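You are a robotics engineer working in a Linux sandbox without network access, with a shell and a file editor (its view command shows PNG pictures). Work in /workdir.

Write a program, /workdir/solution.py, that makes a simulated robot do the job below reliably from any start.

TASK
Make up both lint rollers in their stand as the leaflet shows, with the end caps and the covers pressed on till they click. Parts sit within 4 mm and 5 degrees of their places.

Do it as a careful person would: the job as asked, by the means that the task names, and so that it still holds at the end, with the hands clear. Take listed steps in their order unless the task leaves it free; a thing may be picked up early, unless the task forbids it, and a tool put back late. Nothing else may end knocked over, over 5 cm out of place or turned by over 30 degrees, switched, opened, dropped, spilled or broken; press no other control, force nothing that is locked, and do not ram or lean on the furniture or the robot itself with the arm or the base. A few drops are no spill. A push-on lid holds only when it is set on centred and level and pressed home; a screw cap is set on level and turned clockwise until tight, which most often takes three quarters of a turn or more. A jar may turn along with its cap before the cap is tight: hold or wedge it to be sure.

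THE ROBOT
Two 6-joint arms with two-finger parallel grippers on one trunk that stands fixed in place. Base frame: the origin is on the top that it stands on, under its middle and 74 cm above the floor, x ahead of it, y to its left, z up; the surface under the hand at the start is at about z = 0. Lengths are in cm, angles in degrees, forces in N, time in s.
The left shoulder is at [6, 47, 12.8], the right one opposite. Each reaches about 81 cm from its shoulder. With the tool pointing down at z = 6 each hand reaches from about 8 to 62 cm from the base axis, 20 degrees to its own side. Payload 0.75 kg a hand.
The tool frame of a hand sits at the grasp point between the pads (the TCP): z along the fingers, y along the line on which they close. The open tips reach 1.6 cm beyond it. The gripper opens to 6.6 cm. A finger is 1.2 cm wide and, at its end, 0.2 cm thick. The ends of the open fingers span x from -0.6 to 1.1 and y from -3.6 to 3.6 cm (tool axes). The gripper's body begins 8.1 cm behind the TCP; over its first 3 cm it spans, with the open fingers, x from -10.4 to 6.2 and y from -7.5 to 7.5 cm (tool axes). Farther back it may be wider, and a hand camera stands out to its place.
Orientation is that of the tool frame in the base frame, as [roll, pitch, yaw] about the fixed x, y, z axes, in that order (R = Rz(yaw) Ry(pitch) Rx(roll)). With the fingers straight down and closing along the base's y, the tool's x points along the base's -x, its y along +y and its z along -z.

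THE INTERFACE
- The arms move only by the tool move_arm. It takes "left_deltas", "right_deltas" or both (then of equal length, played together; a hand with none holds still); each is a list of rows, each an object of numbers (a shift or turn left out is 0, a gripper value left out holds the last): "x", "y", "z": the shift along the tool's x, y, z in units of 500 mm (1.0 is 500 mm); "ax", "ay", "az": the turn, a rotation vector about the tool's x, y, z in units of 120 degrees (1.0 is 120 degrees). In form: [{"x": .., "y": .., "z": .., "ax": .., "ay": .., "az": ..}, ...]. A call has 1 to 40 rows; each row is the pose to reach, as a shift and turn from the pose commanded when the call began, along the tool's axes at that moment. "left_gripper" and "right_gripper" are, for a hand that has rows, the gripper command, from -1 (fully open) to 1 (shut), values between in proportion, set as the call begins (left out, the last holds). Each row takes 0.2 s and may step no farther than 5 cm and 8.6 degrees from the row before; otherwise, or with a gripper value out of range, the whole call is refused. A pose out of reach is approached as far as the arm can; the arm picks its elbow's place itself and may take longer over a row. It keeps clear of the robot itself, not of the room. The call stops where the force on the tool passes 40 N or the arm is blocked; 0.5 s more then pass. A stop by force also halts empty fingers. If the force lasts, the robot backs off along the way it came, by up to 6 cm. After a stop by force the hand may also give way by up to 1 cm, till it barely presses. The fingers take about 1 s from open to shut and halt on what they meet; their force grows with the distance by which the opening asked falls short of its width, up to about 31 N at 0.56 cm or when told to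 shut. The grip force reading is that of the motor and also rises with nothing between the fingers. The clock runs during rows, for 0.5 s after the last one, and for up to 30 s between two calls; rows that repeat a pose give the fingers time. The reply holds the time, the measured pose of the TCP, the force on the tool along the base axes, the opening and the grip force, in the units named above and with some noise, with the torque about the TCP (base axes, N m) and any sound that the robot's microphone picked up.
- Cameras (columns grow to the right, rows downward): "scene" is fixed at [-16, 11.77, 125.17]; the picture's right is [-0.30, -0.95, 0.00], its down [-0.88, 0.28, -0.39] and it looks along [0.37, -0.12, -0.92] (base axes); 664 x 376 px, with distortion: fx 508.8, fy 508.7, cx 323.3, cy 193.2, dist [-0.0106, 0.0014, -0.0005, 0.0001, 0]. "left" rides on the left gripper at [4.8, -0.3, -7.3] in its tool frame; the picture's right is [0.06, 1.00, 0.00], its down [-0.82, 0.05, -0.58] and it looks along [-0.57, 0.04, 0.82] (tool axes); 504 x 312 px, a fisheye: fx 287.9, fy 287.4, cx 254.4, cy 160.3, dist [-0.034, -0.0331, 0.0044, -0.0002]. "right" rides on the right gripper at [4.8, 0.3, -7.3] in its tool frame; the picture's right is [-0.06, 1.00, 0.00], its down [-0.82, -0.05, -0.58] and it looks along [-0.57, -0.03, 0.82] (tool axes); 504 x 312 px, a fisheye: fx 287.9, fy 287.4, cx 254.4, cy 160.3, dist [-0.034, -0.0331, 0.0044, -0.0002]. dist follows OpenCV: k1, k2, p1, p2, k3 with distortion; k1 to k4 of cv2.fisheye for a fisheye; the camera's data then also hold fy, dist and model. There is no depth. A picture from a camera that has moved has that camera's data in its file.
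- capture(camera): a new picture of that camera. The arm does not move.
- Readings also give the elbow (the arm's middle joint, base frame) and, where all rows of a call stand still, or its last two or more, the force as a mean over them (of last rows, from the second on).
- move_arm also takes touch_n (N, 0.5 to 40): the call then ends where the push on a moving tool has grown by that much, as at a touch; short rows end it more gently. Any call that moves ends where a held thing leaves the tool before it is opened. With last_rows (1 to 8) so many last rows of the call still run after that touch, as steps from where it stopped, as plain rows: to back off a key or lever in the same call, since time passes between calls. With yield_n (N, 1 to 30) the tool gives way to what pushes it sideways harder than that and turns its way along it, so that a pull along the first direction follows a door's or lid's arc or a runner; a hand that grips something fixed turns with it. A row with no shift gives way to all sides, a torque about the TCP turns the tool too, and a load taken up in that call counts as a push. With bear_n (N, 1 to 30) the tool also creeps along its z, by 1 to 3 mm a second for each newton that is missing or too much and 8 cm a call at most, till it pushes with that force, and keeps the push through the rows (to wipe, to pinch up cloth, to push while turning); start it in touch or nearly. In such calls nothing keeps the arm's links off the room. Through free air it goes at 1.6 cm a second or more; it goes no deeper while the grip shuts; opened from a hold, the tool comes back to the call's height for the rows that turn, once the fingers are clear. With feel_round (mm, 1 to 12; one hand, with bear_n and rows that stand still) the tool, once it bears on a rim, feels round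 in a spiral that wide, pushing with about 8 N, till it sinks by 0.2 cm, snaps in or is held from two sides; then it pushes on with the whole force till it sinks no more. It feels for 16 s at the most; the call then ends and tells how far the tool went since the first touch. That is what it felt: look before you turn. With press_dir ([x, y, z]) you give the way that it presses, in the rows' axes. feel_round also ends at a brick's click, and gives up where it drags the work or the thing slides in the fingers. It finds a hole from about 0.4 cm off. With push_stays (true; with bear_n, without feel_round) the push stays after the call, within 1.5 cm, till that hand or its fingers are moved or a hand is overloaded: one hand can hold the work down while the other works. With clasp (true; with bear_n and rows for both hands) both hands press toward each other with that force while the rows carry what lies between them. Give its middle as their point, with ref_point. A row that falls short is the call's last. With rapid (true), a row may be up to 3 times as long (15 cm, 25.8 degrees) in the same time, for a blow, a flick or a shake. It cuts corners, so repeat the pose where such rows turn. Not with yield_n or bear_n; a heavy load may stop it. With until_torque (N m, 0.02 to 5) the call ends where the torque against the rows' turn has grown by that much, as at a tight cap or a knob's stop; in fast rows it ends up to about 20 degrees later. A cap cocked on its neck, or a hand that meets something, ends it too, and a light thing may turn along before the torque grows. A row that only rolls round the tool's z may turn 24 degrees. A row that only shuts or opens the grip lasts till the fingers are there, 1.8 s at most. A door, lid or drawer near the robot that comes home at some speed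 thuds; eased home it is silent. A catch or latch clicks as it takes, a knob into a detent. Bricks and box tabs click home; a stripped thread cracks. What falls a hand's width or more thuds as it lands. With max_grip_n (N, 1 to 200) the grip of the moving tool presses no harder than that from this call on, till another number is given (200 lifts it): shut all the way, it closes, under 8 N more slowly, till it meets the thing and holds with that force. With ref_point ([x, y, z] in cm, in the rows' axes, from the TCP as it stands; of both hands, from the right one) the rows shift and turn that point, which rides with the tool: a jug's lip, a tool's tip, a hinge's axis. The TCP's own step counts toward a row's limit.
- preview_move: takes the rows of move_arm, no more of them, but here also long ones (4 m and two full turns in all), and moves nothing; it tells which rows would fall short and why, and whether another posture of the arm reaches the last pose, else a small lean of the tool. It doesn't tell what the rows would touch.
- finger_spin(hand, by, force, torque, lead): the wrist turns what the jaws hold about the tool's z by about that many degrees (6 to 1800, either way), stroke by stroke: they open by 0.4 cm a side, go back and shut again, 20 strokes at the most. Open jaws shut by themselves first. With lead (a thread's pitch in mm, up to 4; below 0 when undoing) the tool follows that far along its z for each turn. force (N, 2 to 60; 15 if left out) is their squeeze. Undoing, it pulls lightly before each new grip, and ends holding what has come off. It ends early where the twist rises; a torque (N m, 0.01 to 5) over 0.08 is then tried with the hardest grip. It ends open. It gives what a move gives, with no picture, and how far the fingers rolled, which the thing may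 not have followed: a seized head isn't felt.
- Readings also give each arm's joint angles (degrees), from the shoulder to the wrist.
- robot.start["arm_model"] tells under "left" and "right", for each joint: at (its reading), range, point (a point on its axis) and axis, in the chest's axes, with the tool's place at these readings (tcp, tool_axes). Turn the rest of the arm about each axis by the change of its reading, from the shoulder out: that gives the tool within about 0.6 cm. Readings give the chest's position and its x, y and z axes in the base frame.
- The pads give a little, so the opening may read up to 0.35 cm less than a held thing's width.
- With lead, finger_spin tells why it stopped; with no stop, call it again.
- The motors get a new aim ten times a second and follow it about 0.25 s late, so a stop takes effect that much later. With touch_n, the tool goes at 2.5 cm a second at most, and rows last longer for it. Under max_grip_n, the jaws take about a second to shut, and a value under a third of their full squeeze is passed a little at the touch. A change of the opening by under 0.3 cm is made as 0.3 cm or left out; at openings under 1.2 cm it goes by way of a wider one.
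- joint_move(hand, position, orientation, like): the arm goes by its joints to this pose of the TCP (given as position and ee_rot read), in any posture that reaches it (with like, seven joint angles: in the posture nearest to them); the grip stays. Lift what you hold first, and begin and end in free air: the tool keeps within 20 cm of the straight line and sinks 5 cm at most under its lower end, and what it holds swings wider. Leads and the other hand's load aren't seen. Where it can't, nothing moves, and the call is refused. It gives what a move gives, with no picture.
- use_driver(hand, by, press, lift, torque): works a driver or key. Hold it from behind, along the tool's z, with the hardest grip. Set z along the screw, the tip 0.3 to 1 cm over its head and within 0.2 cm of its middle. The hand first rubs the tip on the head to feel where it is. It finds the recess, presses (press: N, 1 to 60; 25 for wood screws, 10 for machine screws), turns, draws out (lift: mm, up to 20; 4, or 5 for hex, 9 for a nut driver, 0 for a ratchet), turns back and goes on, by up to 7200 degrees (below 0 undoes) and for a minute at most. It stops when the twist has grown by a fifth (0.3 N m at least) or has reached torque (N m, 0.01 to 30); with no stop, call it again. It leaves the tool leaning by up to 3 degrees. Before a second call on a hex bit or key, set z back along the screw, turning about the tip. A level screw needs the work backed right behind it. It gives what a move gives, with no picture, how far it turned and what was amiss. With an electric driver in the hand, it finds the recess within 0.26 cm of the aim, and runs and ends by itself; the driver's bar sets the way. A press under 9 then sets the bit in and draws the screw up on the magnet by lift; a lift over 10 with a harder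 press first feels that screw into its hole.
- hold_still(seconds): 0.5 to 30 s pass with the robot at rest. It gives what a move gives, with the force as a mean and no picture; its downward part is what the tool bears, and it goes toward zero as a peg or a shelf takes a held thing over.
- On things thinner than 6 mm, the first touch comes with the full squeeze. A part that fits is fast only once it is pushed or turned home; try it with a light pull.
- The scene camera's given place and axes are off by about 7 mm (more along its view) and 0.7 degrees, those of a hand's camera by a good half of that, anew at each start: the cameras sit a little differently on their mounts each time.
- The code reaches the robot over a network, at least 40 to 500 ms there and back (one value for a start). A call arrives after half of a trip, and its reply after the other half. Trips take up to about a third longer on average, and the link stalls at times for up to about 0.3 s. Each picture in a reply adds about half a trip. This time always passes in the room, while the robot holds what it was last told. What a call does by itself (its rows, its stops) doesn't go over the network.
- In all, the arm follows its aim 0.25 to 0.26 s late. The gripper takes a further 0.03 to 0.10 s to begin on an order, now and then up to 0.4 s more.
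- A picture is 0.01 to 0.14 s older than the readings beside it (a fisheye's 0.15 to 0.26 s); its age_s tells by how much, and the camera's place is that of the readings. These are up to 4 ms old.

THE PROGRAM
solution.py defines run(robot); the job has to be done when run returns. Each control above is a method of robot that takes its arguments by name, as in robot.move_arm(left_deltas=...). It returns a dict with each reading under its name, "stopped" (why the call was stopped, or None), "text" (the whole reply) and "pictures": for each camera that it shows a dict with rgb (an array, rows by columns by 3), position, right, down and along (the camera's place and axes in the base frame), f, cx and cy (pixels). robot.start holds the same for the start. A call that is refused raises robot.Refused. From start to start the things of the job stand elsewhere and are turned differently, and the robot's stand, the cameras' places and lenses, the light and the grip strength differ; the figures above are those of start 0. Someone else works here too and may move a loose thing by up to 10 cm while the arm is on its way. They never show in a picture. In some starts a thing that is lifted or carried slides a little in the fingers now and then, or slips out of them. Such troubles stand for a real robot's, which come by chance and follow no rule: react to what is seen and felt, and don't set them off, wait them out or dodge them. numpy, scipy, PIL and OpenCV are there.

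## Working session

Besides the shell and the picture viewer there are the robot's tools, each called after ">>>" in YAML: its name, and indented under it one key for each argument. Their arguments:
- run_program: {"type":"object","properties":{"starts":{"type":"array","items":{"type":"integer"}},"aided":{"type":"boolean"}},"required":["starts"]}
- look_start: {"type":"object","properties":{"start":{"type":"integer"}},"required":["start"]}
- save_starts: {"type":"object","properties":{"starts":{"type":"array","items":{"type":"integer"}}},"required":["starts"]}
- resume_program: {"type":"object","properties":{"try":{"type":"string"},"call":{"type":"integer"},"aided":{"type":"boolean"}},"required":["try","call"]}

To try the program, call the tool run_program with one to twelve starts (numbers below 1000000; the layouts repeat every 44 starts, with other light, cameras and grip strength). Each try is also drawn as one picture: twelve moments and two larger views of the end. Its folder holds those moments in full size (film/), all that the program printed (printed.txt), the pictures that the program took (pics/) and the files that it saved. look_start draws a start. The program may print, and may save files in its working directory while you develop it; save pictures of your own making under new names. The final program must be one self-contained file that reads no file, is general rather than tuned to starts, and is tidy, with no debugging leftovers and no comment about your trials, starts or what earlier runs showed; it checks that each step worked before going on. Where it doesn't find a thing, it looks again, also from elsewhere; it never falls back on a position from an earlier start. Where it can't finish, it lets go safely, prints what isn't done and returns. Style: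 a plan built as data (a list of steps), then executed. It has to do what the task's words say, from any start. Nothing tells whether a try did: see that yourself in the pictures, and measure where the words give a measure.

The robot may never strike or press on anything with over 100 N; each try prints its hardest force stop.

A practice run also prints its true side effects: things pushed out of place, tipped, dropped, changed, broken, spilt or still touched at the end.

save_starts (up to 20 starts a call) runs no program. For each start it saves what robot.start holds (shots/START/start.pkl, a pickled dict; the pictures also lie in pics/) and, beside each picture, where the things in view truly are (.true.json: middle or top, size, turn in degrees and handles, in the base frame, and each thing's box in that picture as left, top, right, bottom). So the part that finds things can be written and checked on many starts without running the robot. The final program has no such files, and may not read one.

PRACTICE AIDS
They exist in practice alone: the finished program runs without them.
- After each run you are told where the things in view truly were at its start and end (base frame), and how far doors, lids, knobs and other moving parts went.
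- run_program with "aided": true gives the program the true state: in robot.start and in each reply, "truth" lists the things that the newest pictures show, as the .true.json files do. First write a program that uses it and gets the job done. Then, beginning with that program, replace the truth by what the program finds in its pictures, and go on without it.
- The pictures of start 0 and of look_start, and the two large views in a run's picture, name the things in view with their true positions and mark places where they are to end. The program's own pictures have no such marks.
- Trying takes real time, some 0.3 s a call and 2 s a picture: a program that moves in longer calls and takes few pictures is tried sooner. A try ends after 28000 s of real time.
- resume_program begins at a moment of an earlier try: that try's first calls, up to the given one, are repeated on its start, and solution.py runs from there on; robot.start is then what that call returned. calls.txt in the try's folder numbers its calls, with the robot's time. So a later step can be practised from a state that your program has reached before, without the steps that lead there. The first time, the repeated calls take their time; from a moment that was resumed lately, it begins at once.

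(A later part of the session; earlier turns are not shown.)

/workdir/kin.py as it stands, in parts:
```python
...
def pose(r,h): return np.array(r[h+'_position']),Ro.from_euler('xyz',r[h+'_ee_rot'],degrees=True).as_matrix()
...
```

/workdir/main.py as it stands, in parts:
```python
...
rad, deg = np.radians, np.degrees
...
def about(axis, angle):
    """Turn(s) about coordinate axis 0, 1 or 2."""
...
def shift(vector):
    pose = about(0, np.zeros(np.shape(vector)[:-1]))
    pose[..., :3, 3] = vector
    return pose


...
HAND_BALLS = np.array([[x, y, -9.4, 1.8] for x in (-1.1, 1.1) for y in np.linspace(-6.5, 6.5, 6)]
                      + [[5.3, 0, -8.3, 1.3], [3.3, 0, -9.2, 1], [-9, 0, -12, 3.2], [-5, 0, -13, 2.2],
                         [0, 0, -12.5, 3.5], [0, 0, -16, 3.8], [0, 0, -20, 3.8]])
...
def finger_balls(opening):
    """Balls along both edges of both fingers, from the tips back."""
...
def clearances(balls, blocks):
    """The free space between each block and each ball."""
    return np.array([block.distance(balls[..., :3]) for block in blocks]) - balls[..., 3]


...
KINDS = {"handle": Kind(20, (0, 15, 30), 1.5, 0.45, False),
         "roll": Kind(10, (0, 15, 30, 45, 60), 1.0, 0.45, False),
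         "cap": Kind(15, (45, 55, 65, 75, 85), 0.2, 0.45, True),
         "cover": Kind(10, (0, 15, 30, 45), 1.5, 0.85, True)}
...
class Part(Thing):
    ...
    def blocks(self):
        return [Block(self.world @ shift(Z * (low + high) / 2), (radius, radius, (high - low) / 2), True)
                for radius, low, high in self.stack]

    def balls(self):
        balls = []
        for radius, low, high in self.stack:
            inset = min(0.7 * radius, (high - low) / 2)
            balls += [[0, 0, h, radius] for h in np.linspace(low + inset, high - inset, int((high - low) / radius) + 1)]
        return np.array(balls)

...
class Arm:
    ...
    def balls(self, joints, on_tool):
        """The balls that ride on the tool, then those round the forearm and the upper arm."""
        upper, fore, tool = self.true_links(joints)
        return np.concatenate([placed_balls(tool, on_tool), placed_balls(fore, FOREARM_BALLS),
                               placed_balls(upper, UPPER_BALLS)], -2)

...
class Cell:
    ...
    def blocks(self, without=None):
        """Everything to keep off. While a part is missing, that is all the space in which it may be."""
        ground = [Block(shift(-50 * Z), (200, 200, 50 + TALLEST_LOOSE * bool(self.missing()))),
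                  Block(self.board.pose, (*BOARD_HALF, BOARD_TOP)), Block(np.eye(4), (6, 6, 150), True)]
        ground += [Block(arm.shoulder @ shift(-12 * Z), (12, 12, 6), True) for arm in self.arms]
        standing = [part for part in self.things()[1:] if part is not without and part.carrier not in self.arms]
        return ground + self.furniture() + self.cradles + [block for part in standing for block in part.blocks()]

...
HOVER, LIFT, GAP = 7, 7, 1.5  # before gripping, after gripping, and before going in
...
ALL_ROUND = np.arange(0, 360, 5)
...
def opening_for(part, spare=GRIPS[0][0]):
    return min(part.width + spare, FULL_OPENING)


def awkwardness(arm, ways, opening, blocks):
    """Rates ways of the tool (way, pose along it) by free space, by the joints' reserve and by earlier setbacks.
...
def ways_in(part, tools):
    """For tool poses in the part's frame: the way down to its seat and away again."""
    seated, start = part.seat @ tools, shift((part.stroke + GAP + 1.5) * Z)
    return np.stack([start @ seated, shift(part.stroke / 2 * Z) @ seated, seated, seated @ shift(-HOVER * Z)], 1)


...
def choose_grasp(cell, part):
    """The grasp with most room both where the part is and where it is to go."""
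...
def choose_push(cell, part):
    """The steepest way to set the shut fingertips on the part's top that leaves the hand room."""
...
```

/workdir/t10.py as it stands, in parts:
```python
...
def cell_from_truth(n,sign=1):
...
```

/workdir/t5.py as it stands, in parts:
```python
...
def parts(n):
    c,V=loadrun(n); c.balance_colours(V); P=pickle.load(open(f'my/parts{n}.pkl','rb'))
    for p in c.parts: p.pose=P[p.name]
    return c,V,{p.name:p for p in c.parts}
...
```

>>> run_program:
  starts: [117,118,119,120,121,122,123,124,125,126,129,130]
  aided: true

```text
start 117: the program ran to its end; ended at 1248 s after 912 calls; force stops 0; side effects: none; picture: runs/032_start117/film.png
truly, at the start (base frame, cm): large roller handle middle [32.3, 25.9, 4.2], turned -90.0 degrees; large sticky roll middle [29.8, -20.7, 5.8], turned -68.0 degrees; small roller handle middle [31.3, 15.9, 4.2], turned -90.0 degrees; small sticky roll middle [19.3, -27.5, 4.8], turned 74.0 degrees; large end cap middle [48.1, -2.4, 1.6], turned 121.0 degrees; large roller cover middle [40.2, -14.0, 3.4], turned 94.0 degrees; small end cap middle [40.9, -3.0, 1.6], turned 61.0 degrees; small roller cover middle [40.3, -27.1, 2.9], turned -155.0 degrees; lint roller stand middle [29.5, -1.0, 3.3], turned -90.0 degrees; lint roller board middle [32.5, -1.0, 2.2], turned -90.0 degrees; lint roller leaflet middle [62.0, -1.0, 13.3], turned -90.0 degrees
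truly, at the end (base frame, cm): large roller handle middle [30.1, 3.8, 12.3], turned 140.0 degrees; large sticky roll middle [30.1, 3.8, 16.6], turned -20.0 degrees; small roller handle middle [30.1, -5.8, 11.3], turned 138.0 degrees; small sticky roll middle [30.2, -5.8, 15.6], turned 115.0 degrees; large end cap middle [30.1, 3.8, 22.5], turned 43.0 degrees; large roller cover middle [30.1, 3.8, 17.4], turned -74.0 degrees; small end cap middle [30.1, -5.8, 20.5], turned 21.0 degrees; small roller cover middle [30.1, -5.8, 16.4], turned 146.0 degrees
LEFT t=1248 [] RETRIES []

start 118: the program ran to its end; ended at 1349 s after 865 calls; force stops 0; side effects: none; picture: runs/032_start118/film.png
truly, at the start (base frame, cm): large roller handle middle [32.3, 25.9, 4.2], turned -90.0 degrees; large sticky roll middle [16.9, -6.6, 5.8], turned 117.0 degrees; small roller handle middle [31.3, 15.9, 4.2], turned -90.0 degrees; small sticky roll middle [20.7, -31.5, 4.8], turned 176.0 degrees; large end cap middle [46.6, -7.6, 1.6], turned -100.0 degrees; large roller cover middle [41.0, -17.6, 3.4], turned -118.0 degrees; small end cap middle [46.5, 18.5, 1.6], turned -176.0 degrees; small roller cover middle [40.5, -34.1, 2.9], turned 176.0 degrees; lint roller stand middle [29.5, -1.0, 3.3], turned -90.0 degrees; lint roller board middle [32.5, -1.0, 2.2], turned -90.0 degrees; lint roller leaflet middle [62.0, -1.0, 13.3], turned -90.0 degrees
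truly, at the end (base frame, cm): large roller handle middle [30.1, 3.8, 12.3], turned 138.0 degrees; large sticky roll middle [30.1, 3.8, 16.6], turned 117.0 degrees; small roller handle middle [30.1, -5.8, 11.3], turned 134.0 degrees; small sticky roll middle [30.1, -5.8, 15.6], turned -128.0 degrees; large end cap middle [30.1, 3.8, 22.5], turned -123.0 degrees; large roller cover middle [30.1, 3.8, 17.4], turned 101.0 degrees; small end cap middle [30.1, -5.8, 20.5], turned 90.0 degrees; small roller cover middle [30.1, -5.8, 16.4], turned -108.0 degrees
Could not set the large cap in its place: the large cap is not where it was.
LEFT t=1349 [] RETRIES [('set the large cap in its place', 2)]

start 119: the program ran to its end; ended at 1226 s after 958 calls; force stops 0; side effects: none; picture: runs/032_start119/film.png
truly, at the start (base frame, cm): large roller handle middle [32.3, 25.9, 4.2], turned -90.0 degrees; large sticky roll middle [18.5, 7.5, 5.8], turned 169.0 degrees; small roller handle middle [31.3, 15.9, 4.2], turned -90.0 degrees; small sticky roll middle [22.8, -31.1, 4.8], turned -107.0 degrees; large end cap middle [47.5, 1.6, 1.6], turned 178.0 degrees; large roller cover middle [41.3, 6.0, 3.4], turned -103.0 degrees; small end cap middle [39.4, -2.6, 1.6], turned 95.0 degrees; small roller cover middle [17.6, -15.7, 2.9], turned -135.0 degrees; lint roller stand middle [29.5, -1.0, 3.3], turned -90.0 degrees; lint roller board middle [32.5, -1.0, 2.2], turned -90.0 degrees; lint roller leaflet middle [62.0, -1.0, 13.3], turned -90.0 degrees
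truly, at the end (base frame, cm): large roller handle middle [30.1, 3.8, 12.3], turned 132.0 degrees; large sticky roll middle [30.1, 3.8, 16.6], turned -175.0 degrees; small roller handle middle [30.1, -5.8, 11.3], turned 134.0 degrees; small sticky roll middle [30.1, -5.8, 15.6], turned -106.0 degrees; large end cap middle [30.1, 3.8, 22.5], turned 166.0 degrees; large roller cover middle [30.1, 3.8, 17.4], turned -16.0 degrees; small end cap middle [30.1, -5.8, 20.5], turned -59.0 degrees; small roller cover middle [30.1, -5.8, 16.4], turned -163.0 degrees
Could not set the small cap in its place: the small cap is not where it was.
LEFT t=1226 [] RETRIES [('set the small cap in its place', 2)]

start 120: the program ran to its end; ended at 1492 s after 918 calls; force stops 0; side effects: none; picture: runs/032_start120/film.png
truly, at the start (base frame, cm): large roller handle middle [32.3, 25.9, 4.2], turned -90.0 degrees; large sticky roll middle [27.9, -22.4, 5.8], turned -65.0 degrees; small roller handle middle [31.3, 15.9, 4.2], turned -90.0 degrees; small sticky roll middle [16.8, -25.9, 4.8], turned 116.0 degrees; large end cap middle [41.4, 0.2, 1.6], turned -176.0 degrees; large roller cover middle [41.1, -17.1, 3.4], turned -165.0 degrees; small end cap middle [44.7, -8.5, 1.6], turned 31.0 degrees; small roller cover middle [29.7, -15.4, 2.9], turned -175.0 degrees; lint roller stand middle [29.5, -1.0, 3.3], turned -90.0 degrees; lint roller board middle [32.5, -1.0, 2.2], turned -90.0 degrees; lint roller leaflet middle [62.0, -1.0, 13.3], turned -90.0 degrees
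truly, at the end (base frame, cm): large roller handle middle [30.1, 3.8, 12.3], turned 138.0 degrees; large sticky roll middle [30.1, 3.7, 16.6], turned -159.0 degrees; small roller handle middle [30.1, -5.8, 11.3], turned 137.0 degrees; small sticky roll middle [30.2, -5.8, 15.6], turned -31.0 degrees; large end cap middle [30.1, 3.8, 22.5], turned -172.0 degrees; large roller cover middle [30.1, 3.8, 17.4], turned -139.0 degrees; small end cap middle [30.1, -5.8, 20.5], turned 110.0 degrees; small roller cover middle [30.1, -5.8, 16.4], turned -132.0 degrees
Could not set the small roll in its place: the small roll has left the fingers.
LEFT t=1492 [] RETRIES [('set the small roll in its place', 2)]

start 121: the program ran to its end; ended at 1096 s after 838 calls; force stops 0; side effects: none; picture: runs/032_start121/film.png
truly, at the start (base frame, cm): large roller handle middle [32.3, 26.0, 4.2], turned -90.0 degrees; large sticky roll middle [17.8, -8.0, 5.8], turned 91.0 degrees; small roller handle middle [31.3, 15.9, 4.2], turned -90.0 degrees; small sticky roll middle [22.9, -30.8, 4.8], turned 92.0 degrees; large end cap middle [38.0, 9.2, 1.6], turned 163.0 degrees; large roller cover middle [34.1, -21.4, 3.4], turned 125.0 degrees; small end cap middle [46.3, -10.8, 1.6], turned -32.0 degrees; small roller cover middle [34.8, -33.8, 2.9], turned 147.0 degrees; lint roller stand middle [29.5, -1.0, 3.3], turned -90.0 degrees; lint roller board middle [32.5, -1.0, 2.2], turned -90.0 degrees; lint roller leaflet middle [62.0, -1.0, 13.3], turned -90.0 degrees
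truly, at the end (base frame, cm): large roller handle middle [30.1, 3.8, 12.3], turned 131.0 degrees; large sticky roll middle [30.0, 3.8, 16.6], turned 141.0 degrees; small roller handle middle [30.1, -5.8, 11.3], turned 135.0 degrees; small sticky roll middle [30.2, -5.8, 15.6], turned 143.0 degrees; large end cap middle [30.1, 3.8, 22.5], turned -177.0 degrees; large roller cover middle [30.1, 3.8, 17.4], turned -71.0 degrees; small end cap middle [30.1, -5.8, 20.5], turned -67.0 degrees; small roller cover middle [30.1, -5.8, 16.4], turned -154.0 degrees
LEFT t=1096 [] RETRIES []

start 122: the program ran to its end; ended at 1084 s after 847 calls; force stops 0; side effects: none; picture: runs/032_start122/film.png
truly, at the start (base frame, cm): large roller handle middle [32.3, 26.0, 4.2], turned -90.0 degrees; large sticky roll middle [17.8, -4.5, 5.8], turned 165.0 degrees; small roller handle middle [31.3, 15.9, 4.2], turned -90.0 degrees; small sticky roll middle [27.8, -36.7, 4.8], turned -14.0 degrees; large end cap middle [46.1, 16.3, 1.6], turned 152.0 degrees; large roller cover middle [39.1, -13.5, 3.4], turned -79.0 degrees; small end cap middle [45.8, -10.0, 1.6], turned 94.0 degrees; small roller cover middle [16.6, -24.5, 2.9], turned 167.0 degrees; lint roller stand middle [29.5, -1.0, 3.3], turned -90.0 degrees; lint roller board middle [32.5, -1.0, 2.2], turned -90.0 degrees; lint roller leaflet middle [61.9, -1.2, 13.3], turned -89.0 degrees
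truly, at the end (base frame, cm): large roller handle middle [30.1, 3.8, 12.3], turned 137.0 degrees; large sticky roll middle [30.0, 3.9, 16.6], turned 164.0 degrees; small roller handle middle [30.1, -5.8, 11.3], turned 139.0 degrees; small sticky roll middle [30.0, -5.8, 15.6], turned -12.0 degrees; large end cap middle [30.1, 3.8, 22.5], turned 171.0 degrees; large roller cover middle [30.1, 3.8, 17.4], turned -120.0 degrees; small end cap middle [30.1, -5.8, 20.5], turned -33.0 degrees; small roller cover middle [30.1, -5.8, 16.4], turned -177.0 degrees
LEFT t=1084 [] RETRIES []

start 123: the program ran to its end; ended at 1256 s after 875 calls; force stops 0; side effects: none; picture: runs/032_start123/film.png
truly, at the start (base frame, cm): large roller handle middle [32.3, 26.0, 4.2], turned -90.0 degrees; large sticky roll middle [29.1, -28.8, 5.8], turned 3.0 degrees; small roller handle middle [31.3, 15.9, 4.2], turned -90.0 degrees; small sticky roll middle [20.5, -30.2, 4.8], turned -80.0 degrees; large end cap middle [38.7, -11.1, 1.6], turned 85.0 degrees; large roller cover middle [40.7, -18.4, 3.4], turned -81.0 degrees; small end cap middle [49.3, -5.4, 1.3], turned 73.0 degrees; small roller cover middle [37.9, -34.9, 2.9], turned 154.0 degrees; lint roller stand middle [29.5, -1.0, 3.3], turned -90.0 degrees; lint roller board middle [32.5, -1.0, 2.2], turned -90.0 degrees; lint roller leaflet middle [62.0, -1.0, 13.3], turned -90.0 degrees
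truly, at the end (base frame, cm): large roller handle middle [30.1, 3.8, 12.3], turned 136.0 degrees; large sticky roll middle [30.1, 3.8, 16.6], turned -62.0 degrees; small roller handle middle [30.1, -5.7, 11.3], turned 134.0 degrees; small sticky roll middle [30.0, -5.8, 15.6], turned -80.0 degrees; large end cap middle [30.1, 3.8, 22.5], turned -20.0 degrees; large roller cover middle [30.1, 3.8, 17.4], turned 126.0 degrees; small end cap middle [30.1, -5.7, 20.5], turned 92.0 degrees; small roller cover middle [30.1, -5.7, 16.4], turned -155.0 degrees
LEFT t=1256 [] RETRIES []

start 124: the program ran to its end; ended at 1318 s after 972 calls; force stops 2, the hardest at 40 N; side effects: none; picture: runs/032_start124/film.png
truly, at the start (base frame, cm): large roller handle middle [32.3, 26.0, 4.2], turned -90.0 degrees; large sticky roll middle [30.6, -30.7, 5.8], turned -110.0 degrees; small roller handle middle [31.3, 15.9, 4.2], turned -90.0 degrees; small sticky roll middle [23.8, -31.9, 4.8], turned -138.0 degrees; large end cap middle [46.0, 7.0, 1.6], turned -100.0 degrees; large roller cover middle [43.6, -3.3, 3.4], turned 4.0 degrees; small end cap middle [48.2, -15.9, 1.6], turned -158.0 degrees; small roller cover middle [46.5, -26.0, 2.9], turned 156.0 degrees; lint roller stand middle [29.5, -1.0, 3.3], turned -90.0 degrees; lint roller board middle [32.5, -1.0, 2.2], turned -90.0 degrees; lint roller leaflet middle [62.0, -1.0, 13.3], turned -90.0 degrees
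truly, at the end (base frame, cm): large roller handle middle [30.1, 3.8, 12.3], turned 142.0 degrees; large sticky roll middle [30.0, 3.8, 16.6], turned 145.0 degrees; small roller handle middle [30.1, -5.8, 11.3], turned 143.0 degrees; small sticky roll middle [30.1, -5.7, 15.6], turned -140.0 degrees; large end cap middle [30.1, 3.8, 22.5], turned -38.0 degrees; large roller cover middle [30.1, 3.8, 17.4], turned -117.0 degrees; small end cap middle [30.1, -5.8, 20.5], turned -40.0 degrees; small roller cover middle [30.1, -5.8, 16.4], turned -158.0 degrees
Could not set the large cover in its place: a move of the left arm ended early (stopped (left hand): the force on the tool passed its limit at 40 N (the readings are from after the stop); the commanded pose is now the measured one).
Could not set the large cover in its place: a move of the left arm ended early (stopped in row 14 (left hand): the force on the tool passed its limit at 40 N (the readings are from after the stop); the commanded pose is now the measured one).
LEFT t=1318 [] RETRIES [('set the large cover in its place', 3)]

start 125: the program ran to its end; ended at 1097 s after 879 calls; force stops 0; side effects: none; picture: runs/032_start125/film.png
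truly, at the start (base frame, cm): large roller handle middle [32.3, 25.9, 4.2], turned -90.0 degrees; large sticky roll middle [32.4, -27.8, 5.8], turned 5.0 degrees; small roller handle middle [31.3, 15.9, 4.2], turned -90.0 degrees; small sticky roll middle [21.6, -28.1, 4.8], turned -166.0 degrees; large end cap middle [45.3, 11.5, 1.6], turned -115.0 degrees; large roller cover middle [44.3, -2.3, 3.4], turned -135.0 degrees; small end cap middle [46.1, -20.7, 1.6], turned -40.0 degrees; small roller cover middle [30.2, -36.9, 2.9], turned -96.0 degrees; lint roller stand middle [29.5, -1.0, 3.3], turned -90.0 degrees; lint roller board middle [32.5, -1.0, 2.2], turned -90.0 degrees; lint roller leaflet middle [62.0, -1.0, 13.3], turned -90.0 degrees
truly, at the end (base frame, cm): large roller handle middle [30.1, 3.8, 12.3], turned 138.0 degrees; large sticky roll middle [30.2, 3.7, 16.6], turned -45.0 degrees; small roller handle middle [30.1, -5.8, 11.3], turned 144.0 degrees; small sticky roll middle [30.1, -5.8, 15.6], turned -117.0 degrees; large end cap middle [30.1, 3.8, 22.5], turned -30.0 degrees; large roller cover middle [30.1, 3.8, 17.4], turned 67.0 degrees; small end cap middle [30.1, -5.8, 20.5], turned 55.0 degrees; small roller cover middle [30.1, -5.8, 16.4], turned -176.0 degrees
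LEFT t=1097 [] RETRIES []

start 126: the program ran to its end; ended at 1262 s after 879 calls; force stops 0; side effects: none; picture: runs/032_start126/film.png
truly, at the start (base frame, cm): large roller handle middle [32.3, 25.9, 4.2], turned -90.0 degrees; large sticky roll middle [22.8, -15.2, 5.8], turned 87.0 degrees; small roller handle middle [31.3, 15.9, 4.2], turned -90.0 degrees; small sticky roll middle [21.1, -33.2, 4.8], turned 108.0 degrees; large end cap middle [45.3, 16.4, 1.6], turned -98.0 degrees; large roller cover middle [38.6, -7.9, 3.4], turned 90.0 degrees; small end cap middle [39.9, 3.9, 1.6], turned 55.0 degrees; small roller cover middle [25.5, -24.1, 2.9], turned -173.0 degrees; lint roller stand middle [29.5, -1.0, 3.3], turned -90.0 degrees; lint roller board middle [32.5, -1.0, 2.2], turned -90.0 degrees; lint roller leaflet middle [62.0, -1.0, 13.3], turned -90.0 degrees
truly, at the end (base frame, cm): large roller handle middle [30.1, 3.8, 12.3], turned 137.0 degrees; large sticky roll middle [30.1, 3.7, 16.6], turned 112.0 degrees; small roller handle middle [30.1, -5.8, 11.3], turned -126.0 degrees; small sticky roll middle [30.1, -5.9, 15.6], turned 107.0 degrees; large end cap middle [30.1, 3.8, 22.5], turned -57.0 degrees; large roller cover middle [30.1, 3.8, 17.4], turned -105.0 degrees; small end cap middle [30.1, -5.8, 20.5], turned 115.0 degrees; small roller cover middle [30.1, -5.8, 16.4], turned -107.0 degrees
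LEFT t=1262 [] RETRIES []

start 129: the program ran to its end; ended at 1223 s after 916 calls; force stops 0; side effects: none; picture: runs/032_start129/film.png
truly, at the start (base frame, cm): large roller handle middle [32.3, 26.0, 4.2], turned -90.0 degrees; large sticky roll middle [33.0, -27.0, 5.8], turned 29.0 degrees; small roller handle middle [31.3, 15.9, 4.2], turned -90.0 degrees; small sticky roll middle [23.3, -28.8, 4.8], turned 85.0 degrees; large end cap middle [45.4, 17.7, 1.6], turned 162.0 degrees; large roller cover middle [40.9, -5.8, 3.4], turned -152.0 degrees; small end cap middle [48.4, -1.5, 1.6], turned -17.0 degrees; small roller cover middle [47.7, -25.3, 2.9], turned 169.0 degrees; lint roller stand middle [29.5, -1.0, 3.3], turned -90.0 degrees; lint roller board middle [32.5, -1.0, 2.2], turned -90.0 degrees; lint roller leaflet middle [62.0, -1.0, 13.3], turned -90.0 degrees
truly, at the end (base frame, cm): large roller handle middle [30.1, 3.8, 12.3], turned 137.0 degrees; large sticky roll middle [30.1, 3.7, 16.6], turned -81.0 degrees; small roller handle middle [30.1, -5.7, 11.3], turned -125.0 degrees; small sticky roll middle [30.1, -5.7, 15.6], turned 121.0 degrees; large end cap middle [30.1, 3.8, 22.5], turned 161.0 degrees; large roller cover middle [30.1, 3.8, 17.4], turned -171.0 degrees; small end cap middle [30.1, -5.7, 20.5], turned 18.0 degrees; small roller cover middle [30.1, -5.7, 16.4], turned 174.0 degrees
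LEFT t=1223 [] RETRIES []

start 130: the program ran to its end; ended at 1071 s after 865 calls; force stops 0; side effects: none; picture: runs/032_start130/film.png
truly, at the start (base frame, cm): large roller handle middle [32.3, 21.0, 4.2], turned -90.0 degrees; large sticky roll middle [18.9, -20.4, 5.8], turned -144.0 degrees; small roller handle middle [31.3, 10.9, 4.2], turned -90.0 degrees; small sticky roll middle [17.6, -38.3, 4.8], turned 142.0 degrees; large end cap middle [43.4, -20.0, 1.6], turned 176.0 degrees; large roller cover middle [40.3, -8.8, 3.4], turned 62.0 degrees; small end cap middle [46.8, 3.6, 1.6], turned 21.0 degrees; small roller cover middle [45.6, -33.2, 2.9], turned 146.0 degrees; lint roller stand middle [29.5, -6.0, 3.3], turned -90.0 degrees; lint roller board middle [32.5, -6.0, 2.2], turned -90.0 degrees; lint roller leaflet middle [62.0, -4.9, 13.3], turned -89.0 degrees
truly, at the end (base frame, cm): large roller handle middle [30.1, -1.2, 12.3], turned 139.0 degrees; large sticky roll middle [30.1, -1.1, 16.6], turned -109.0 degrees; small roller handle middle [30.1, -10.8, 11.3], turned -131.0 degrees; small sticky roll middle [30.2, -10.8, 15.6], turned -48.0 degrees; large end cap middle [30.1, -1.2, 22.5], turned -100.0 degrees; large roller cover middle [30.1, -1.2, 17.4], turned -148.0 degrees; small end cap middle [30.1, -10.8, 20.5], turned -58.0 degrees; small roller cover middle [30.1, -10.8, 16.4], turned 125.0 degrees
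LEFT t=1071 [] RETRIES []
```

```bash
cd /workdir && python3 rep.py '032*' | grep -v "found no way there" | cut -c1-200
```

```text
## runs/032_start117
  #286 inhand large roll shift [0.8  0.04 0.82] turn [ 0.33 -0.63 -0.33]
  #452 inhand large cap shift [0.1  0.02 0.15] turn [ 2.42  6.89 -1.13]
  #511 fit large cap 0.51 moved 0.39 cm 7.0 deg true [30.1, 3.8, 22.5] tilt 0 (#511) err [ 0.08 -0.03 -0.31] mis [ 0.23 -0.26  6.95]
  #672 fit large cover 0.39 moved 0.60 cm 0.6 deg true [36.6, -13.9, 3.4] tilt 90 (#672) err [ 0.08  0.59 -0.1 ] mis 
  #675 fit large cover 0.48 moved 0.19 cm 0.6 deg true [36.6, -13.9, 3.4] tilt 90 (#675) err [ 0.02  1.26 -0.12] mis 
  #696 inhand large cover shift [ 1.22  0.01 -0.76] turn [0.03 0.02 0.04]
   clicks 12 20 18 16
## runs/032_start118
  #417 fit large cap 0.00 moved 0.00 cm 0.0 deg true [45.1, 2.0, 1.6] tilt 0 (#417) err [ 1.65 -9.74 -0.1 ] mis 
Could not set the large cap in its place: the large cap is not where it was.
   clicks 32 21 20 23
## runs/032_start119
  #564 fit small cap 0.00 moved 0.00 cm 0.0 deg true [38.3, -7.9, 1.6] tilt 0 (#564) err [ 1.2   5.24 -0.09] mis 
Could not set the small cap in its place: the small cap is not where it was.
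  #609 inhand small cap shift [ 0.02 -0.04  0.28] turn [-0.08 14.43 -0.06]
  #833 inhand small cover shift [ 0.51  0.04 -0.02] turn [  0.   -17.96   0.01]
   clicks 27 18 23 24
## runs/032_start120
 #353 move_arm TEXT ['stopped in row 7 (right hand): the held thing left the tool; the commanded pose is now the measured one']
Could not set the small roll in its place: the small roll has left the fingers.
  #674 fit large cover 0.53 moved 0.89 cm 1.1 deg true [41.2, -17.5, 3.4] tilt 90 (#674) err [-0.69 -0.48  0.05] mis 
   clicks 23 16 27 26
## runs/032_start121
  #520 inhand small cap shift [ 0.17  0.04 -0.13] turn [-0.91  6.84  0.24]
   clicks 24 24 9 18
## runs/032_start122
   clicks 25 25 15 18
## runs/032_start123
   clicks 24 22 18 18
## runs/032_start124
  #233 inhand large handle shift [-0.02  0.07 -0.14] turn [ -0.37 -28.84   1.39]
 #693 joint_move TEXT ['stopped (left hand): the force on the tool passed its limit at 40 N (the readings are from after the stop); the commanded pose is now the measured one']
Could not set the large cover in its place: a move of the left arm ended early (stopped (left hand): the force on the tool passed its limit at 40 N (t
 #695 move_arm TEXT ['stopped in row 14 (left hand): the force on the tool passed its limit at 40 N (the readings are from after the stop); the commanded pose is now the measured one']
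Could not set the large cover in its place: a move of the left arm ended early (stopped in row 14 (left hand): the force on the tool passed its limit 
  #749 inhand large cover shift [-0.31  0.03 -0.72] turn [ 0.11 -4.3  -0.19]
   clicks 29 22 24 22
## runs/032_start125
  #555 inhand small cap shift [ 0.17  0.05 -0.18] turn [ 0.91  6.39 -0.24]
   clicks 22 29 23 21
## runs/032_start126
  #437 inhand large cap shift [ 0.24  0.03 -0.28] turn [-1.1   5.04  0.51]
   clicks 13 30 28 21
## runs/032_start129
  #562 inhand small cap shift [ 0.24  0.01 -0.03] turn [ 3.71  6.36 -0.99]
  #674 fit large cover 0.66 moved 0.15 cm 0.6 deg true [41.1, -5.7, 3.4] tilt 90 (#674) err [-0.39  0.62  0.14] mis 
   clicks 21 24 26 22
## runs/032_start130
   clicks 17 26 28 20
```

```bash
cd /workdir && awk '/begin set the large cover/{f=1} /begin press the large cover/{f=0} f' runs/032_start124/log.txt | grep -v "fit large cover.*mis $" | cut -c1-210 | head -70; echo; grep -n -B10 -A8 "left the fingers" runs/032_start120/log.txt | cut -c1-200
```

```text
== #636 t=851 begin set the large cover in its place
  #670 identify 6 views 3 s
     large cover [43.2  -2.13  3.44] axis [-1.   -0.02  0.  ] true [43.6, -1.7, 3.4] tilt 90 (#670) err [-0.   -0.01  0.11]
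     small cover [ 45.5  -26.17   3.01] axis [0.42 0.91 0.  ] true [45.9, -25.7, 2.9] tilt 90 (#670) err [ 0.13 -0.04  0.18]
  grasp left h 8.8 pitch -0 cam over tool z [ 0.   -0.26 -0.97] open 6.6 1.0 s
  #677 slide reach [ 0.13 -0.89 -3.55] left [ 0.1  -0.18 -0.29] 0.4 deg F [ 3.4 -2.   4.1] w 6.61
  #678 slide reach [ 0.1  -0.18 -0.29] left [-0.03  0.04  0.27] 0.3 deg F [-13.   15.9  -1.6] w 6.61
  #679 slide reach [-0.03  0.04  0.27] left [0.06 0.04 0.25] 0.4 deg F [-0.5  3.1 -3.5] w 6.61
  #680 slide reach [0.06 0.04 0.25] left [0.02 0.09 0.21] 0.3 deg F [ 11.4 -13.9  -0.3] w 6.61
  #683 slide creep [ 0.17 -0.22 -0.87] left [-0.12  0.09 -0.49] 0.4 deg F [-10.   12.2  -0.2] w 6.61
  #684 slide creep [-0.01 -0.1  -0.9 ] left [ 0.08 -0.05  0.02] 0.4 deg F [ 0.6 -2.3  3.4] w 6.61
  #685 slide creep [ 0.04 -0.21 -0.88] left [-0.03 -0.07 -0.01] 0.1 deg F [-6.2  6.9  0.5] w 6.61
  #686 slide creep [-0.01 -0.26 -0.86] left [-0.02 -0.04 -0.07] 0.2 deg F [-6.3  9.1  1. ] w 6.61
  #687 slide creep [-0.02 -0.1  -0.27] left [-0.04  0.1   0.18] 0.2 deg F [-11.8  15.7  -0.5] w 6.61
  #688 slide reach [-0.05  0.08  0.18] left [ 0.03  0.01 -0.06] 0.4 deg F [ 5.9 -8.  -1. ] w 6.61
  #690 slide take [0. 0. 7.] left [ 0.12 -0.05  0.97] 1.0 deg F [-10.1  12.5  -4.9] w 5.16
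  #692 refused joint_move it found no way there; nothing moved left [ 59.49   2.33   0.    48.31 -27.96 -21.35 -17.39] from [array([-56.4,  47.3,   2.8,   8.3,  56.6, -11.3]), array([  3.8, -16.5,  89.3,   0.3,
  #693 joint_move TEXT ['stopped (left hand): the force on the tool passed its limit at 40 N (the readings are from after the stop); the commanded pose is now the measured one']
Could not set the large cover in its place: a move of the left arm ended early (stopped (left hand): the force on the tool passed its limit at 40 N (the readings are from after the stop); the commanded pose is 
== #694 t=938 begin set the large cover in its place
  #695 refused joint_move it found no way there; nothing moved left [  44.26   23.54    0.     34.87   29.84    6.2  -152.5 ] from [array([-46.7,  34.9,   5.1, -90.6,  45.9, 176. ]), array([  3.8, -16.6,  89.3,
  #695 move_arm TEXT ['stopped in row 14 (left hand): the force on the tool passed its limit at 40 N (the readings are from after the stop); the commanded pose is now the measured one']
Could not set the large cover in its place: a move of the left arm ended early (stopped in row 14 (left hand): the force on the tool passed its limit at 40 N (the readings are from after the stop); the commande
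  #698 refused joint_move it found no way there; nothing moved left [ 50.29  45.25   0.    24.25  18.52  66.95 -16.67] from [array([-47.9,  43.5,  16.1, -32.2,  48.9,  83.3]), array([  3.8, -16.6,  89.2,   0.2,
  #700 slide creep [ 0.09  0.02 -0.5 ] left [-0.09  0.06 -0.36] 0.4 deg F [  9. -13.  -1.] w 5.13
  #701 slide creep [-0.02  0.04 -0.5 ] left [ 0.05 -0.03 -0.03] 0.2 deg F [ 15.3 -19.9   2.3] w 5.13
  #702 slide creep [ 0.02 -0.   -0.5 ] left [-0.07  0.1  -0.3 ] 0.6 deg F [ 14.3 -19.3   2.4] w 5.13
  #703 slide creep [-0.03  0.06 -0.5 ] left [ 0.04 -0.13  0.41] 0.3 deg F [ 12.8 -16.7   2.2] w 5.13
  #704 slide creep [ 0.01 -0.05 -0.5 ] left [-0.07 -0.03 -0.52] 0.3 deg F [ 1.5 -2.2  2.4] w 5.13
  #706 slide let_go [0.07 1.79 6.77] left [0.02 0.01 0.42] 0.3 deg F [ 0.1 -0.2 -5.9] w 6.61
== #706 t=960 begin set the large cover in its place
  #718 identify 3 views 1 s
     large cover [ 44.13 -18.26   3.04] axis [-1.   -0.07 -0.06] true [44.4, -17.7, 3.4] tilt 90 (#718) err [ 0.22 -0.13 -0.29]
  grasp right h 9.5 pitch 30 cam under tool z [ 0.55  0.04 -0.83] open 6.6 1.1 s
  #725 slide reach [ 1.86  0.37 -2.89] left [ 0.13  0.17 -0.04] 0.8 deg F [-6.5 -6.6  1.5] w 6.55
  #728 slide creep [ 0.55  0.08 -0.71] left [0.05 0.03 0.05] 0.2 deg F [-6.3 -7.   1.3] w 6.55
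  #729 slide creep [ 0.55  0.06 -0.71] left [ 0.02 -0.    0.09] 0.3 deg F [-5.3 -5.9  1.4] w 6.55
  #730 slide creep [ 0.55  0.03 -0.71] left [ 0.05 -0.14  0.01] 0.2 deg F [-5.9 -7.1  1.2] w 6.55
  #731 slide creep [ 0.51 -0.07 -0.68] left [-0.14 -0.04 -0.08] 0.4 deg F [-5.1 -5.4  2.6] w 6.55
  #732 slide reach [-0.11 -0.09 -0.07] left [-0.14 -0.07 -0.03] 0.4 deg F [ 2.1  3.1 -0.1] w 6.55
  #733 slide reach [-0.14 -0.07 -0.03] left [0.01 0.08 0.08] 0.5 deg F [ 4.8  6.1 -4.4] w 6.55
  #735 slide take [0. 0. 7.] left [-0.02  0.29  0.04] 0.7 deg F [-0.8  0.  -6.8] w 5.13
  #749 inhand large cover shift [-0.31  0.03 -0.72] turn [ 0.11 -4.3  -0.19]
  #749 fit large cover 0.57 moved 0.02 cm 0.1 deg true [29.8, 3.7, 33.5] tilt 3 (#749) err [-0.08  0.04  0.01] mis [ 0.05 16.08  4.1 ]
  #749 fit large handle 0.00 moved 0.06 cm 0.3 deg true [30.1, 3.8, 12.3] tilt 0 (#749) err [-0.04  0.05 -0.02] mis [0.07 0.01 0.27]
  #749 fit large roll 0.56 moved 0.09 cm 0.3 deg true [30.0, 3.9, 16.6] tilt 0 (#749) err [ 0.06 -0.02 -0.01] mis [0.03 0.01 0.  ]
  #749 fit large cap 0.66 moved 0.07 cm 0.3 deg true [30.1, 3.9, 22.5] tilt 0 (#749) err [ 0.   -0.03  0.07] mis [ 0.02 -0.01  0.  ]
  #750 slide reach [ 0.55  0.27 -2.42] left [-0.04  0.09 -0.2 ] 0.5 deg F [-1.2 -4.5 -1.8] w 5.1
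  #751 slide creep [-0.02  0.05 -0.4 ] left [-0.07 -0.13  0.15] 0.1 deg F [0.3 2.5 5. ] w 5.1
  #752 slide creep [-0.05 -0.06 -0.4 ] left [-0.02  0.01  0.23] 0.5 deg F [ 3.5 14.8  5.6] w 5.1
  #753 slide creep [-0.03 -0.02 -0.4 ] left [ 0.04  0.05 -0.05] 0.2 deg F [ 2.9 15.1  5.8] w 5.1
  #754 slide creep [ 0.01  0.02 -0.4 ] left [0.01 0.03 0.07] 0.1 deg F [ 4.7 15.1  4.8] w 5.1
  #755 slide creep [ 0.01  0.02 -0.4 ] left [-0.01 -0.02 -0.19] 0.2 deg F [ 3.1 14.4  4.3] w 5.1
  #756 slide creep [-0.  -0.  -0.4] left [-0.04 -0.04 -0.08] 0.2 deg F [ 2.4 12.6  4.4] w 5.1
  #757 slide creep [-0.02 -0.03 -0.4 ] left [0.03 0.04 0.36] 0.4 deg F [ 3.4 13.9  4.5] w 5.1
  #761 slide creep [ 0.01  0.01 -0.4 ] left [ 0.02  0.   -0.39] 0.3 deg F [ 3.5 13.7  4.7] w 5.1
  #762 slide creep [ 0.02  0.01 -0.4 ] left [ 0.01  0.07 -0.06] 0.3 deg F [0.3 3.1 1.6] w 5.1
  #763 slide creep [ 0.01  0.04 -0.4 ] left [ 0.08 -0.05 -0.08] 0.4 deg F [1.2 3.2 2.7] w 5.1
  #764 slide creep [ 0.05 -0.01 -0.4 ] left [ 0.02 -0.05  0.17] 0.2 deg F [-0.9  1.4  4. ] w 5.1
  #765 slide creep [ 0.03 -0.04 -0.39] left [-0.04  0.   -0.05] 0.3 deg F [0.2 4.8 4.9] w 5.1
  #766 slide creep [-0.01 -0.02 -1.  ] left [ 0.02 -0.03  0.45] 0.8 deg F [1.5 9.2 4. ] w 5.1
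  #767 slide creep [ 0.01 -0.03 -1.  ] left [-0.13  0.03 -0.38] 0.6 deg F [0.  2.2 3. ] w 5.1
  #768 slide creep [-0.07  0.   -1.  ] left [ 0.06  0.01 -0.09] 0.1 deg F [1.2 2.2 4.2] w 5.1
  #769 slide creep [ 0.01  0.   -1.  ] left [0.06 0.04 0.09] 0.1 deg F [1.5 3.2 3.6] w 5.1
  #770 slide creep [ 0.04  0.02 -1.  ] left [ 0.04 -0.08  0.12] 0.6 deg F [-0.7 -3.6 -0.4] w 5.1
  #771 slide creep [ 0.03 -0.04 -1.  ] left [-0.09  0.09 -0.13] 0.3 deg F [0.3 3.1 4.5] w 5.1
  #772 slide creep [-0.04  0.03 -1.  ] left [-0.12 -0.04 -0.17] 0.2 deg F [1.2 2.1 4. ] w 5.1
  #773 slide creep [-0.09 -0.01 -1.  ] left [0.05 0.08 0.04] 0.1 deg F [1.1 2.3 3.6] w 5.1
  #774 slide creep [-0.01  0.04 -0.99] left [ 0.01 -0.03 -0.12] 0.2 deg F [0.1 2.  4.4] w 5.1
  #775 slide creep [ 0.01 -0.   -0.12] left [-0.04 -0.03 -0.08] 0.5 deg F [0.3 4.4 5.7] w 5.13

125-  grasp right h 6.0 pitch 30 cam under tool z [-0.7   0.5  -0.51] open 5.199999999999999 0.7 s
126-  #344 fit small roll 0.68 moved 0.06 cm 0.5 deg true [16.8, -25.9, 4.8] tilt 0 (#344) err [ 0.04 -0.07 -0.03] mis 
127-  #344 fit small roll 0.68 moved 0.06 cm 0.6 deg true [16.8, -25.9, 4.8] tilt 0 (#344) err [ 0.04 -0.07 -0.04] mis 
128-  #345 slide reach [-2.43  1.8  -1.77] left [-0.04  0.    0.06] 0.1 deg F [ 2.7 -0.2  4.1] w 5.22
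129-  #347 fit small roll 0.68 moved 0.11 cm 0.4 deg true [16.8, -25.9, 4.8] tilt 0 (#347) err [ 0.1  -0.12 -0.11] mis 
130-  #348 slide creep [-0.64  0.45 -0.45] left [-0.    0.04 -0.02] 0.3 deg F [ 1.3 -1.   4.2] w 5.22
131-  #349 slide creep [-0.63  0.46 -0.45] left [ 0.05 -0.04 -0.07] 0.3 deg F [ 1.7 -0.8  3.4] w 5.22
132-  #350 slide creep [-0.61  0.44 -0.5 ] left [ 0.01  0.02 -0.08] 0.5 deg F [2.5 0.7 4.2] w 5.22
133-  #351 slide creep [-0.5   0.37 -0.43] left [0.04 0.05 0.08] 0.1 deg F [2.3 0.2 4.6] w 5.22
134-  #353 move_arm TEXT ['stopped in row 7 (right hand): the held thing left the tool; the commanded pose is now the measured one']
135:Could not set the small roll in its place: the small roll has left the fingers.
136-== #355 t=575 begin set the small roll in its place
137-  #370 identify 3 views 1 s
138-     small roll [ 16.81 -25.99   4.66] axis [-0.01  0.01  1.  ] true [16.8, -25.8, 4.8] tilt 0 (#370) err [ 0.16 -0.12 -0.09]
139-  grasp right h 6.0 pitch 30 cam under tool z [-0.81  0.29 -0.51] open 5.199999999999999 0.6 s
140-  #374 fit small roll 0.66 moved 0.10 cm 0.3 deg true [16.8, -25.8, 4.8] tilt 0 (#374) err [ 0.07 -0.14 -0.06] mis 
141-  #374 fit small roll 0.66 moved 0.09 cm 0.4 deg true [16.8, -25.8, 4.8] tilt 0 (#374) err [ 0.08 -0.15 -0.06] mis 
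142-  #375 slide reach [-2.83  1.03 -1.53] left [-0.05  0.02 -0.15] 0.2 deg F [ 7.4  1.8 -3.3] w 5.22
143-  #377 fit small roll 0.71 moved 0.06 cm 0.1 deg true [16.8, -25.8, 4.8] tilt 0 (#377) err [ 0.12 -0.17 -0.04] mis 
```

```bash
cd /workdir && cat > t32.py <<'E'
from t10 import *
def rate(a,way,joints,opening,blocks):
    on=np.vstack([finger_balls(opening),HAND_BALLS]); b=a.balls(joints,on); wanted=np.r_[np.clip(1.4-0.25*on[:,2],1,3.5),np.full(b.shape[-2]-len(on),4)]
    cl=clearances(b,blocks); r=cl/wanted; i=np.unravel_index(r.argmin(),r.shape); return r.min(),'cl %.2f blk %d ball %d'%(cl[i],i[0],i[2])
T0=time.time()
for n in range(int(sys.argv[1]),44,2):
    c,T=cell_from_truth(n,1); out=[]
    for kind in KINDS:
        for p in c.parts[::-1 if kind=="handle" else 1]:
            if p.kind!=kind: continue
            if p.pose[1,3]<100:
              try:
                g=choose_grasp(c,p); a,h=g.arm,g.hold; at=p.pose@h
                W=np.stack([at@shift(-HOVER*Z),at,shift(LIFT*Z)@at])[None]; k1,q=awkwardness(a,W,g.opening,c.blocks()); r1=rate(a,W[0],q[0],g.opening,c.blocks()); e1=deg(q[0][:,2].min())
                W=ways_in(p,about(2,rad(ALL_ROUND))@h); k2,q=awkwardness(a,W,opening_for(p),c.blocks(p)); j=k2.argmin(); r2=rate(a,W[j],q[j],opening_for(p),c.blocks(p)); e2=deg(q[j][:,2].min())
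                if e1<40 or e2<40 or r1[0]<.24 or r2[0]<.25: print(n,p.name,a.side,'p%.0f'%-deg(np.arcsin(h[2,2])),'open %.1f'%(g.opening),'take %.1f e%.0f'%(k1[0],e1),r1[1],'| put %.1f e%.0f'%(k2[j],e2),r2[1],flush=True)
              except Trouble: print(n,'NO',p.name)
            p.pose=p.seat; p.fitted=True
            if KINDS[kind].clicks and n in(0,1,42):
                g=choose_push(c,p); print(n,'push',p.name,g.arm.side,'p%.0f'%-deg(np.arcsin(g.hold[2,2])),'e%.0f'%deg(g.posture[2]))
E
(python3 t32.py 0 > my/o0.txt 2>&1 &) ; python3 t32.py 1 > my/o1.txt 2>&1; sleep 12; cat my/o0.txt my/o1.txt | sort -n | cut -c1-150 > my/before.txt; wc -l my/before.txt; head -70 my/before.txt
```

```text
50 my/before.txt
0 large cover right p45 open 6.6 take 1.0 e96 cl 1.02 blk 19 ball 12 | put 0.3 e35 cl 1.62 blk 22 ball 23
0 push large cap left p75 e46
0 push large cover left p75 e47
0 push small cap right p85 e50
0 push small cover right p75 e63
1 large cover left p15 open 6.6 take 0.6 e37 cl 0.90 blk 19 ball 8 | put 0.0 e66 cl 1.48 blk 16 ball 13
1 push large cap left p75 e46
1 push large cover left p75 e47
1 push small cap right p85 e50
1 push small cover right p75 e63
2 large cover right p15 open 6.6 take 0.3 e78 cl 0.90 blk 19 ball 8 | put 3.2 e30 cl 0.71 blk 21 ball 24
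3 large cover left p15 open 6.6 take 0.5 e34 cl 0.90 blk 19 ball 10 | put 0.0 e106 cl 1.49 blk 16 ball 14
3 small cap left p55 open 4.6 take 1.4 e92 cl 0.27 blk 1 ball 3 | put 0.0 e38 cl 0.92 blk 23 ball 3
4 small cap right p55 open 4.6 take 2.2 e37 cl 0.26 blk 1 ball 0 | put 0.0 e101 cl 0.92 blk 23 ball 0
5 large cover right p45 open 6.6 take 0.9 e106 cl 1.86 blk 1 ball 46 | put 0.3 e35 cl 1.62 blk 22 ball 23
10 large cover right p45 open 6.6 take 0.9 e81 cl 1.85 blk 1 ball 46 | put 1.1 e33 cl 1.15 blk 22 ball 27
10 large roll right p45 open 6.2 take 0.1 e83 cl 1.23 blk 16 ball 14 | put 0.7 e35 cl 1.63 blk 21 ball 37
12 large cap left p55 open 5.6 take 0.9 e32 cl 0.60 blk 0 ball 1 | put 0.0 e82 cl 0.92 blk 16 ball 1
13 large cover left p45 open 5.9 take 2.9 e37 cl 0.48 blk 19 ball 6 | put 0.2 e78 cl 2.33 blk 17 ball 44
15 large cover right p30 open 5.9 take 5.6 e45 cl 0.14 blk 5 ball 2 | put 2.1 e75 cl 0.93 blk 22 ball 34
15 small cap left p65 open 4.6 take 1.0 e81 cl 0.34 blk 1 ball 2 | put 0.0 e37 cl 0.97 blk 23 ball 2
17 small cap left p65 open 4.6 take 1.0 e84 cl 0.34 blk 1 ball 2 | put 0.0 e37 cl 0.97 blk 23 ball 2
18 small cap left p55 open 4.6 take 1.3 e39 cl 1.60 blk 5 ball 44 | put 0.0 e66 cl 0.92 blk 23 ball 0
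19 large cover left p-0 open 6.6 take 0.6 e31 cl 0.91 blk 19 ball 9 | put 0.0 e94 cl 1.31 blk 16 ball 8
22 small cap right p65 open 4.6 take 1.1 e38 cl 0.34 blk 1 ball 2 | put 0.0 e91 cl 0.97 blk 23 ball 3
23 small cap right p65 open 4.6 take 1.0 e37 cl 0.34 blk 1 ball 1 | put 0.0 e73 cl 0.97 blk 23 ball 1
25 large cap left p75 open 5.6 take 2.2 e47 cl 0.73 blk 19 ball 23 | put 0.3 e30 cl 1.02 blk 16 ball 2
25 large cover left p-0 open 6.6 take 0.8 e38 cl 1.64 blk 14 ball 26 | put 0.0 e86 cl 1.31 blk 16 ball 8
26 large cover right p45 open 6.6 take 1.0 e84 cl 1.86 blk 1 ball 46 | put 0.3 e35 cl 1.62 blk 22 ball 23
26 small cap right p65 open 4.6 take 1.0 e36 cl 0.34 blk 1 ball 0 | put 0.0 e60 cl 0.97 blk 23 ball 0
27 large cover right p15 open 6.6 take 0.7 e37 cl 0.94 blk 19 ball 8 | put 2.2 e80 cl 0.80 blk 21 ball 23
27 small cap left p55 open 4.6 take 1.5 e45 cl 0.27 blk 1 ball 2 | put 0.0 e38 cl 0.92 blk 23 ball 2
28 small cap right p75 open 4.6 take 0.8 e38 cl 0.42 blk 1 ball 2 | put 0.0 e54 cl 1.03 blk 23 ball 2
32 large cover right p45 open 6.6 take 0.9 e100 cl 1.86 blk 1 ball 46 | put 0.3 e35 cl 1.62 blk 22 ball 23
33 large cover right p45 open 6.6 take 1.3 e143 cl 1.82 blk 1 ball 46 | put 0.3 e35 cl 1.62 blk 22 ball 23
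35 large cap left p45 open 5.6 take 3.7 e37 cl 0.20 blk 1 ball 2 | put 0.1 e72 cl 0.88 blk 16 ball 2
36 large cover left p15 open 6.6 take 0.6 e36 cl 0.90 blk 19 ball 10 | put 0.0 e90 cl 1.49 blk 16 ball 14
38 small cap left p55 open 4.6 take 1.3 e45 cl 0.27 blk 1 ball 2 | put 0.0 e38 cl 0.92 blk 23 ball 2
39 large cap left p45 open 4.5 take 6.2 e35 cl 0.20 blk 1 ball 2 | put 0.1 e72 cl 0.88 blk 16 ball 2
39 small cap right p65 open 4.6 take 1.0 e36 cl 0.34 blk 1 ball 2 | put 0.0 e66 cl 0.97 blk 23 ball 3
40 large cover left p45 open 6.6 take 1.4 e30 cl 1.78 blk 1 ball 46 | put 0.0 e57 cl 1.47 blk 16 ball 12
41 large cover right p45 open 6.6 take 0.7 e78 cl 0.99 blk 19 ball 15 | put 0.5 e39 cl 1.48 blk 22 ball 20
41 small cap right p75 open 4.6 take 0.9 e36 cl 0.42 blk 1 ball 2 | put 0.0 e54 cl 1.03 blk 23 ball 2
42 push large cap right p75 e40
42 push large cover right p75 e37
42 push small cap right p85 e64
42 push small cover right p85 e63
42 small cap right p65 open 4.6 take 1.4 e34 cl 0.34 blk 1 ball 2 | put 0.0 e69 cl 0.97 blk 23 ball 2
43 large cover left p15 open 6.6 take 0.5 e33 cl 0.94 blk 19 ball 9 | put 0.0 e81 cl 1.34 blk 16 ball 9
43 small cap right p45 open 3.5 take 5.7 e69 cl 0.22 blk 0 ball 0 | put 0.1 e101 cl 0.88 blk 23 ball 1
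```

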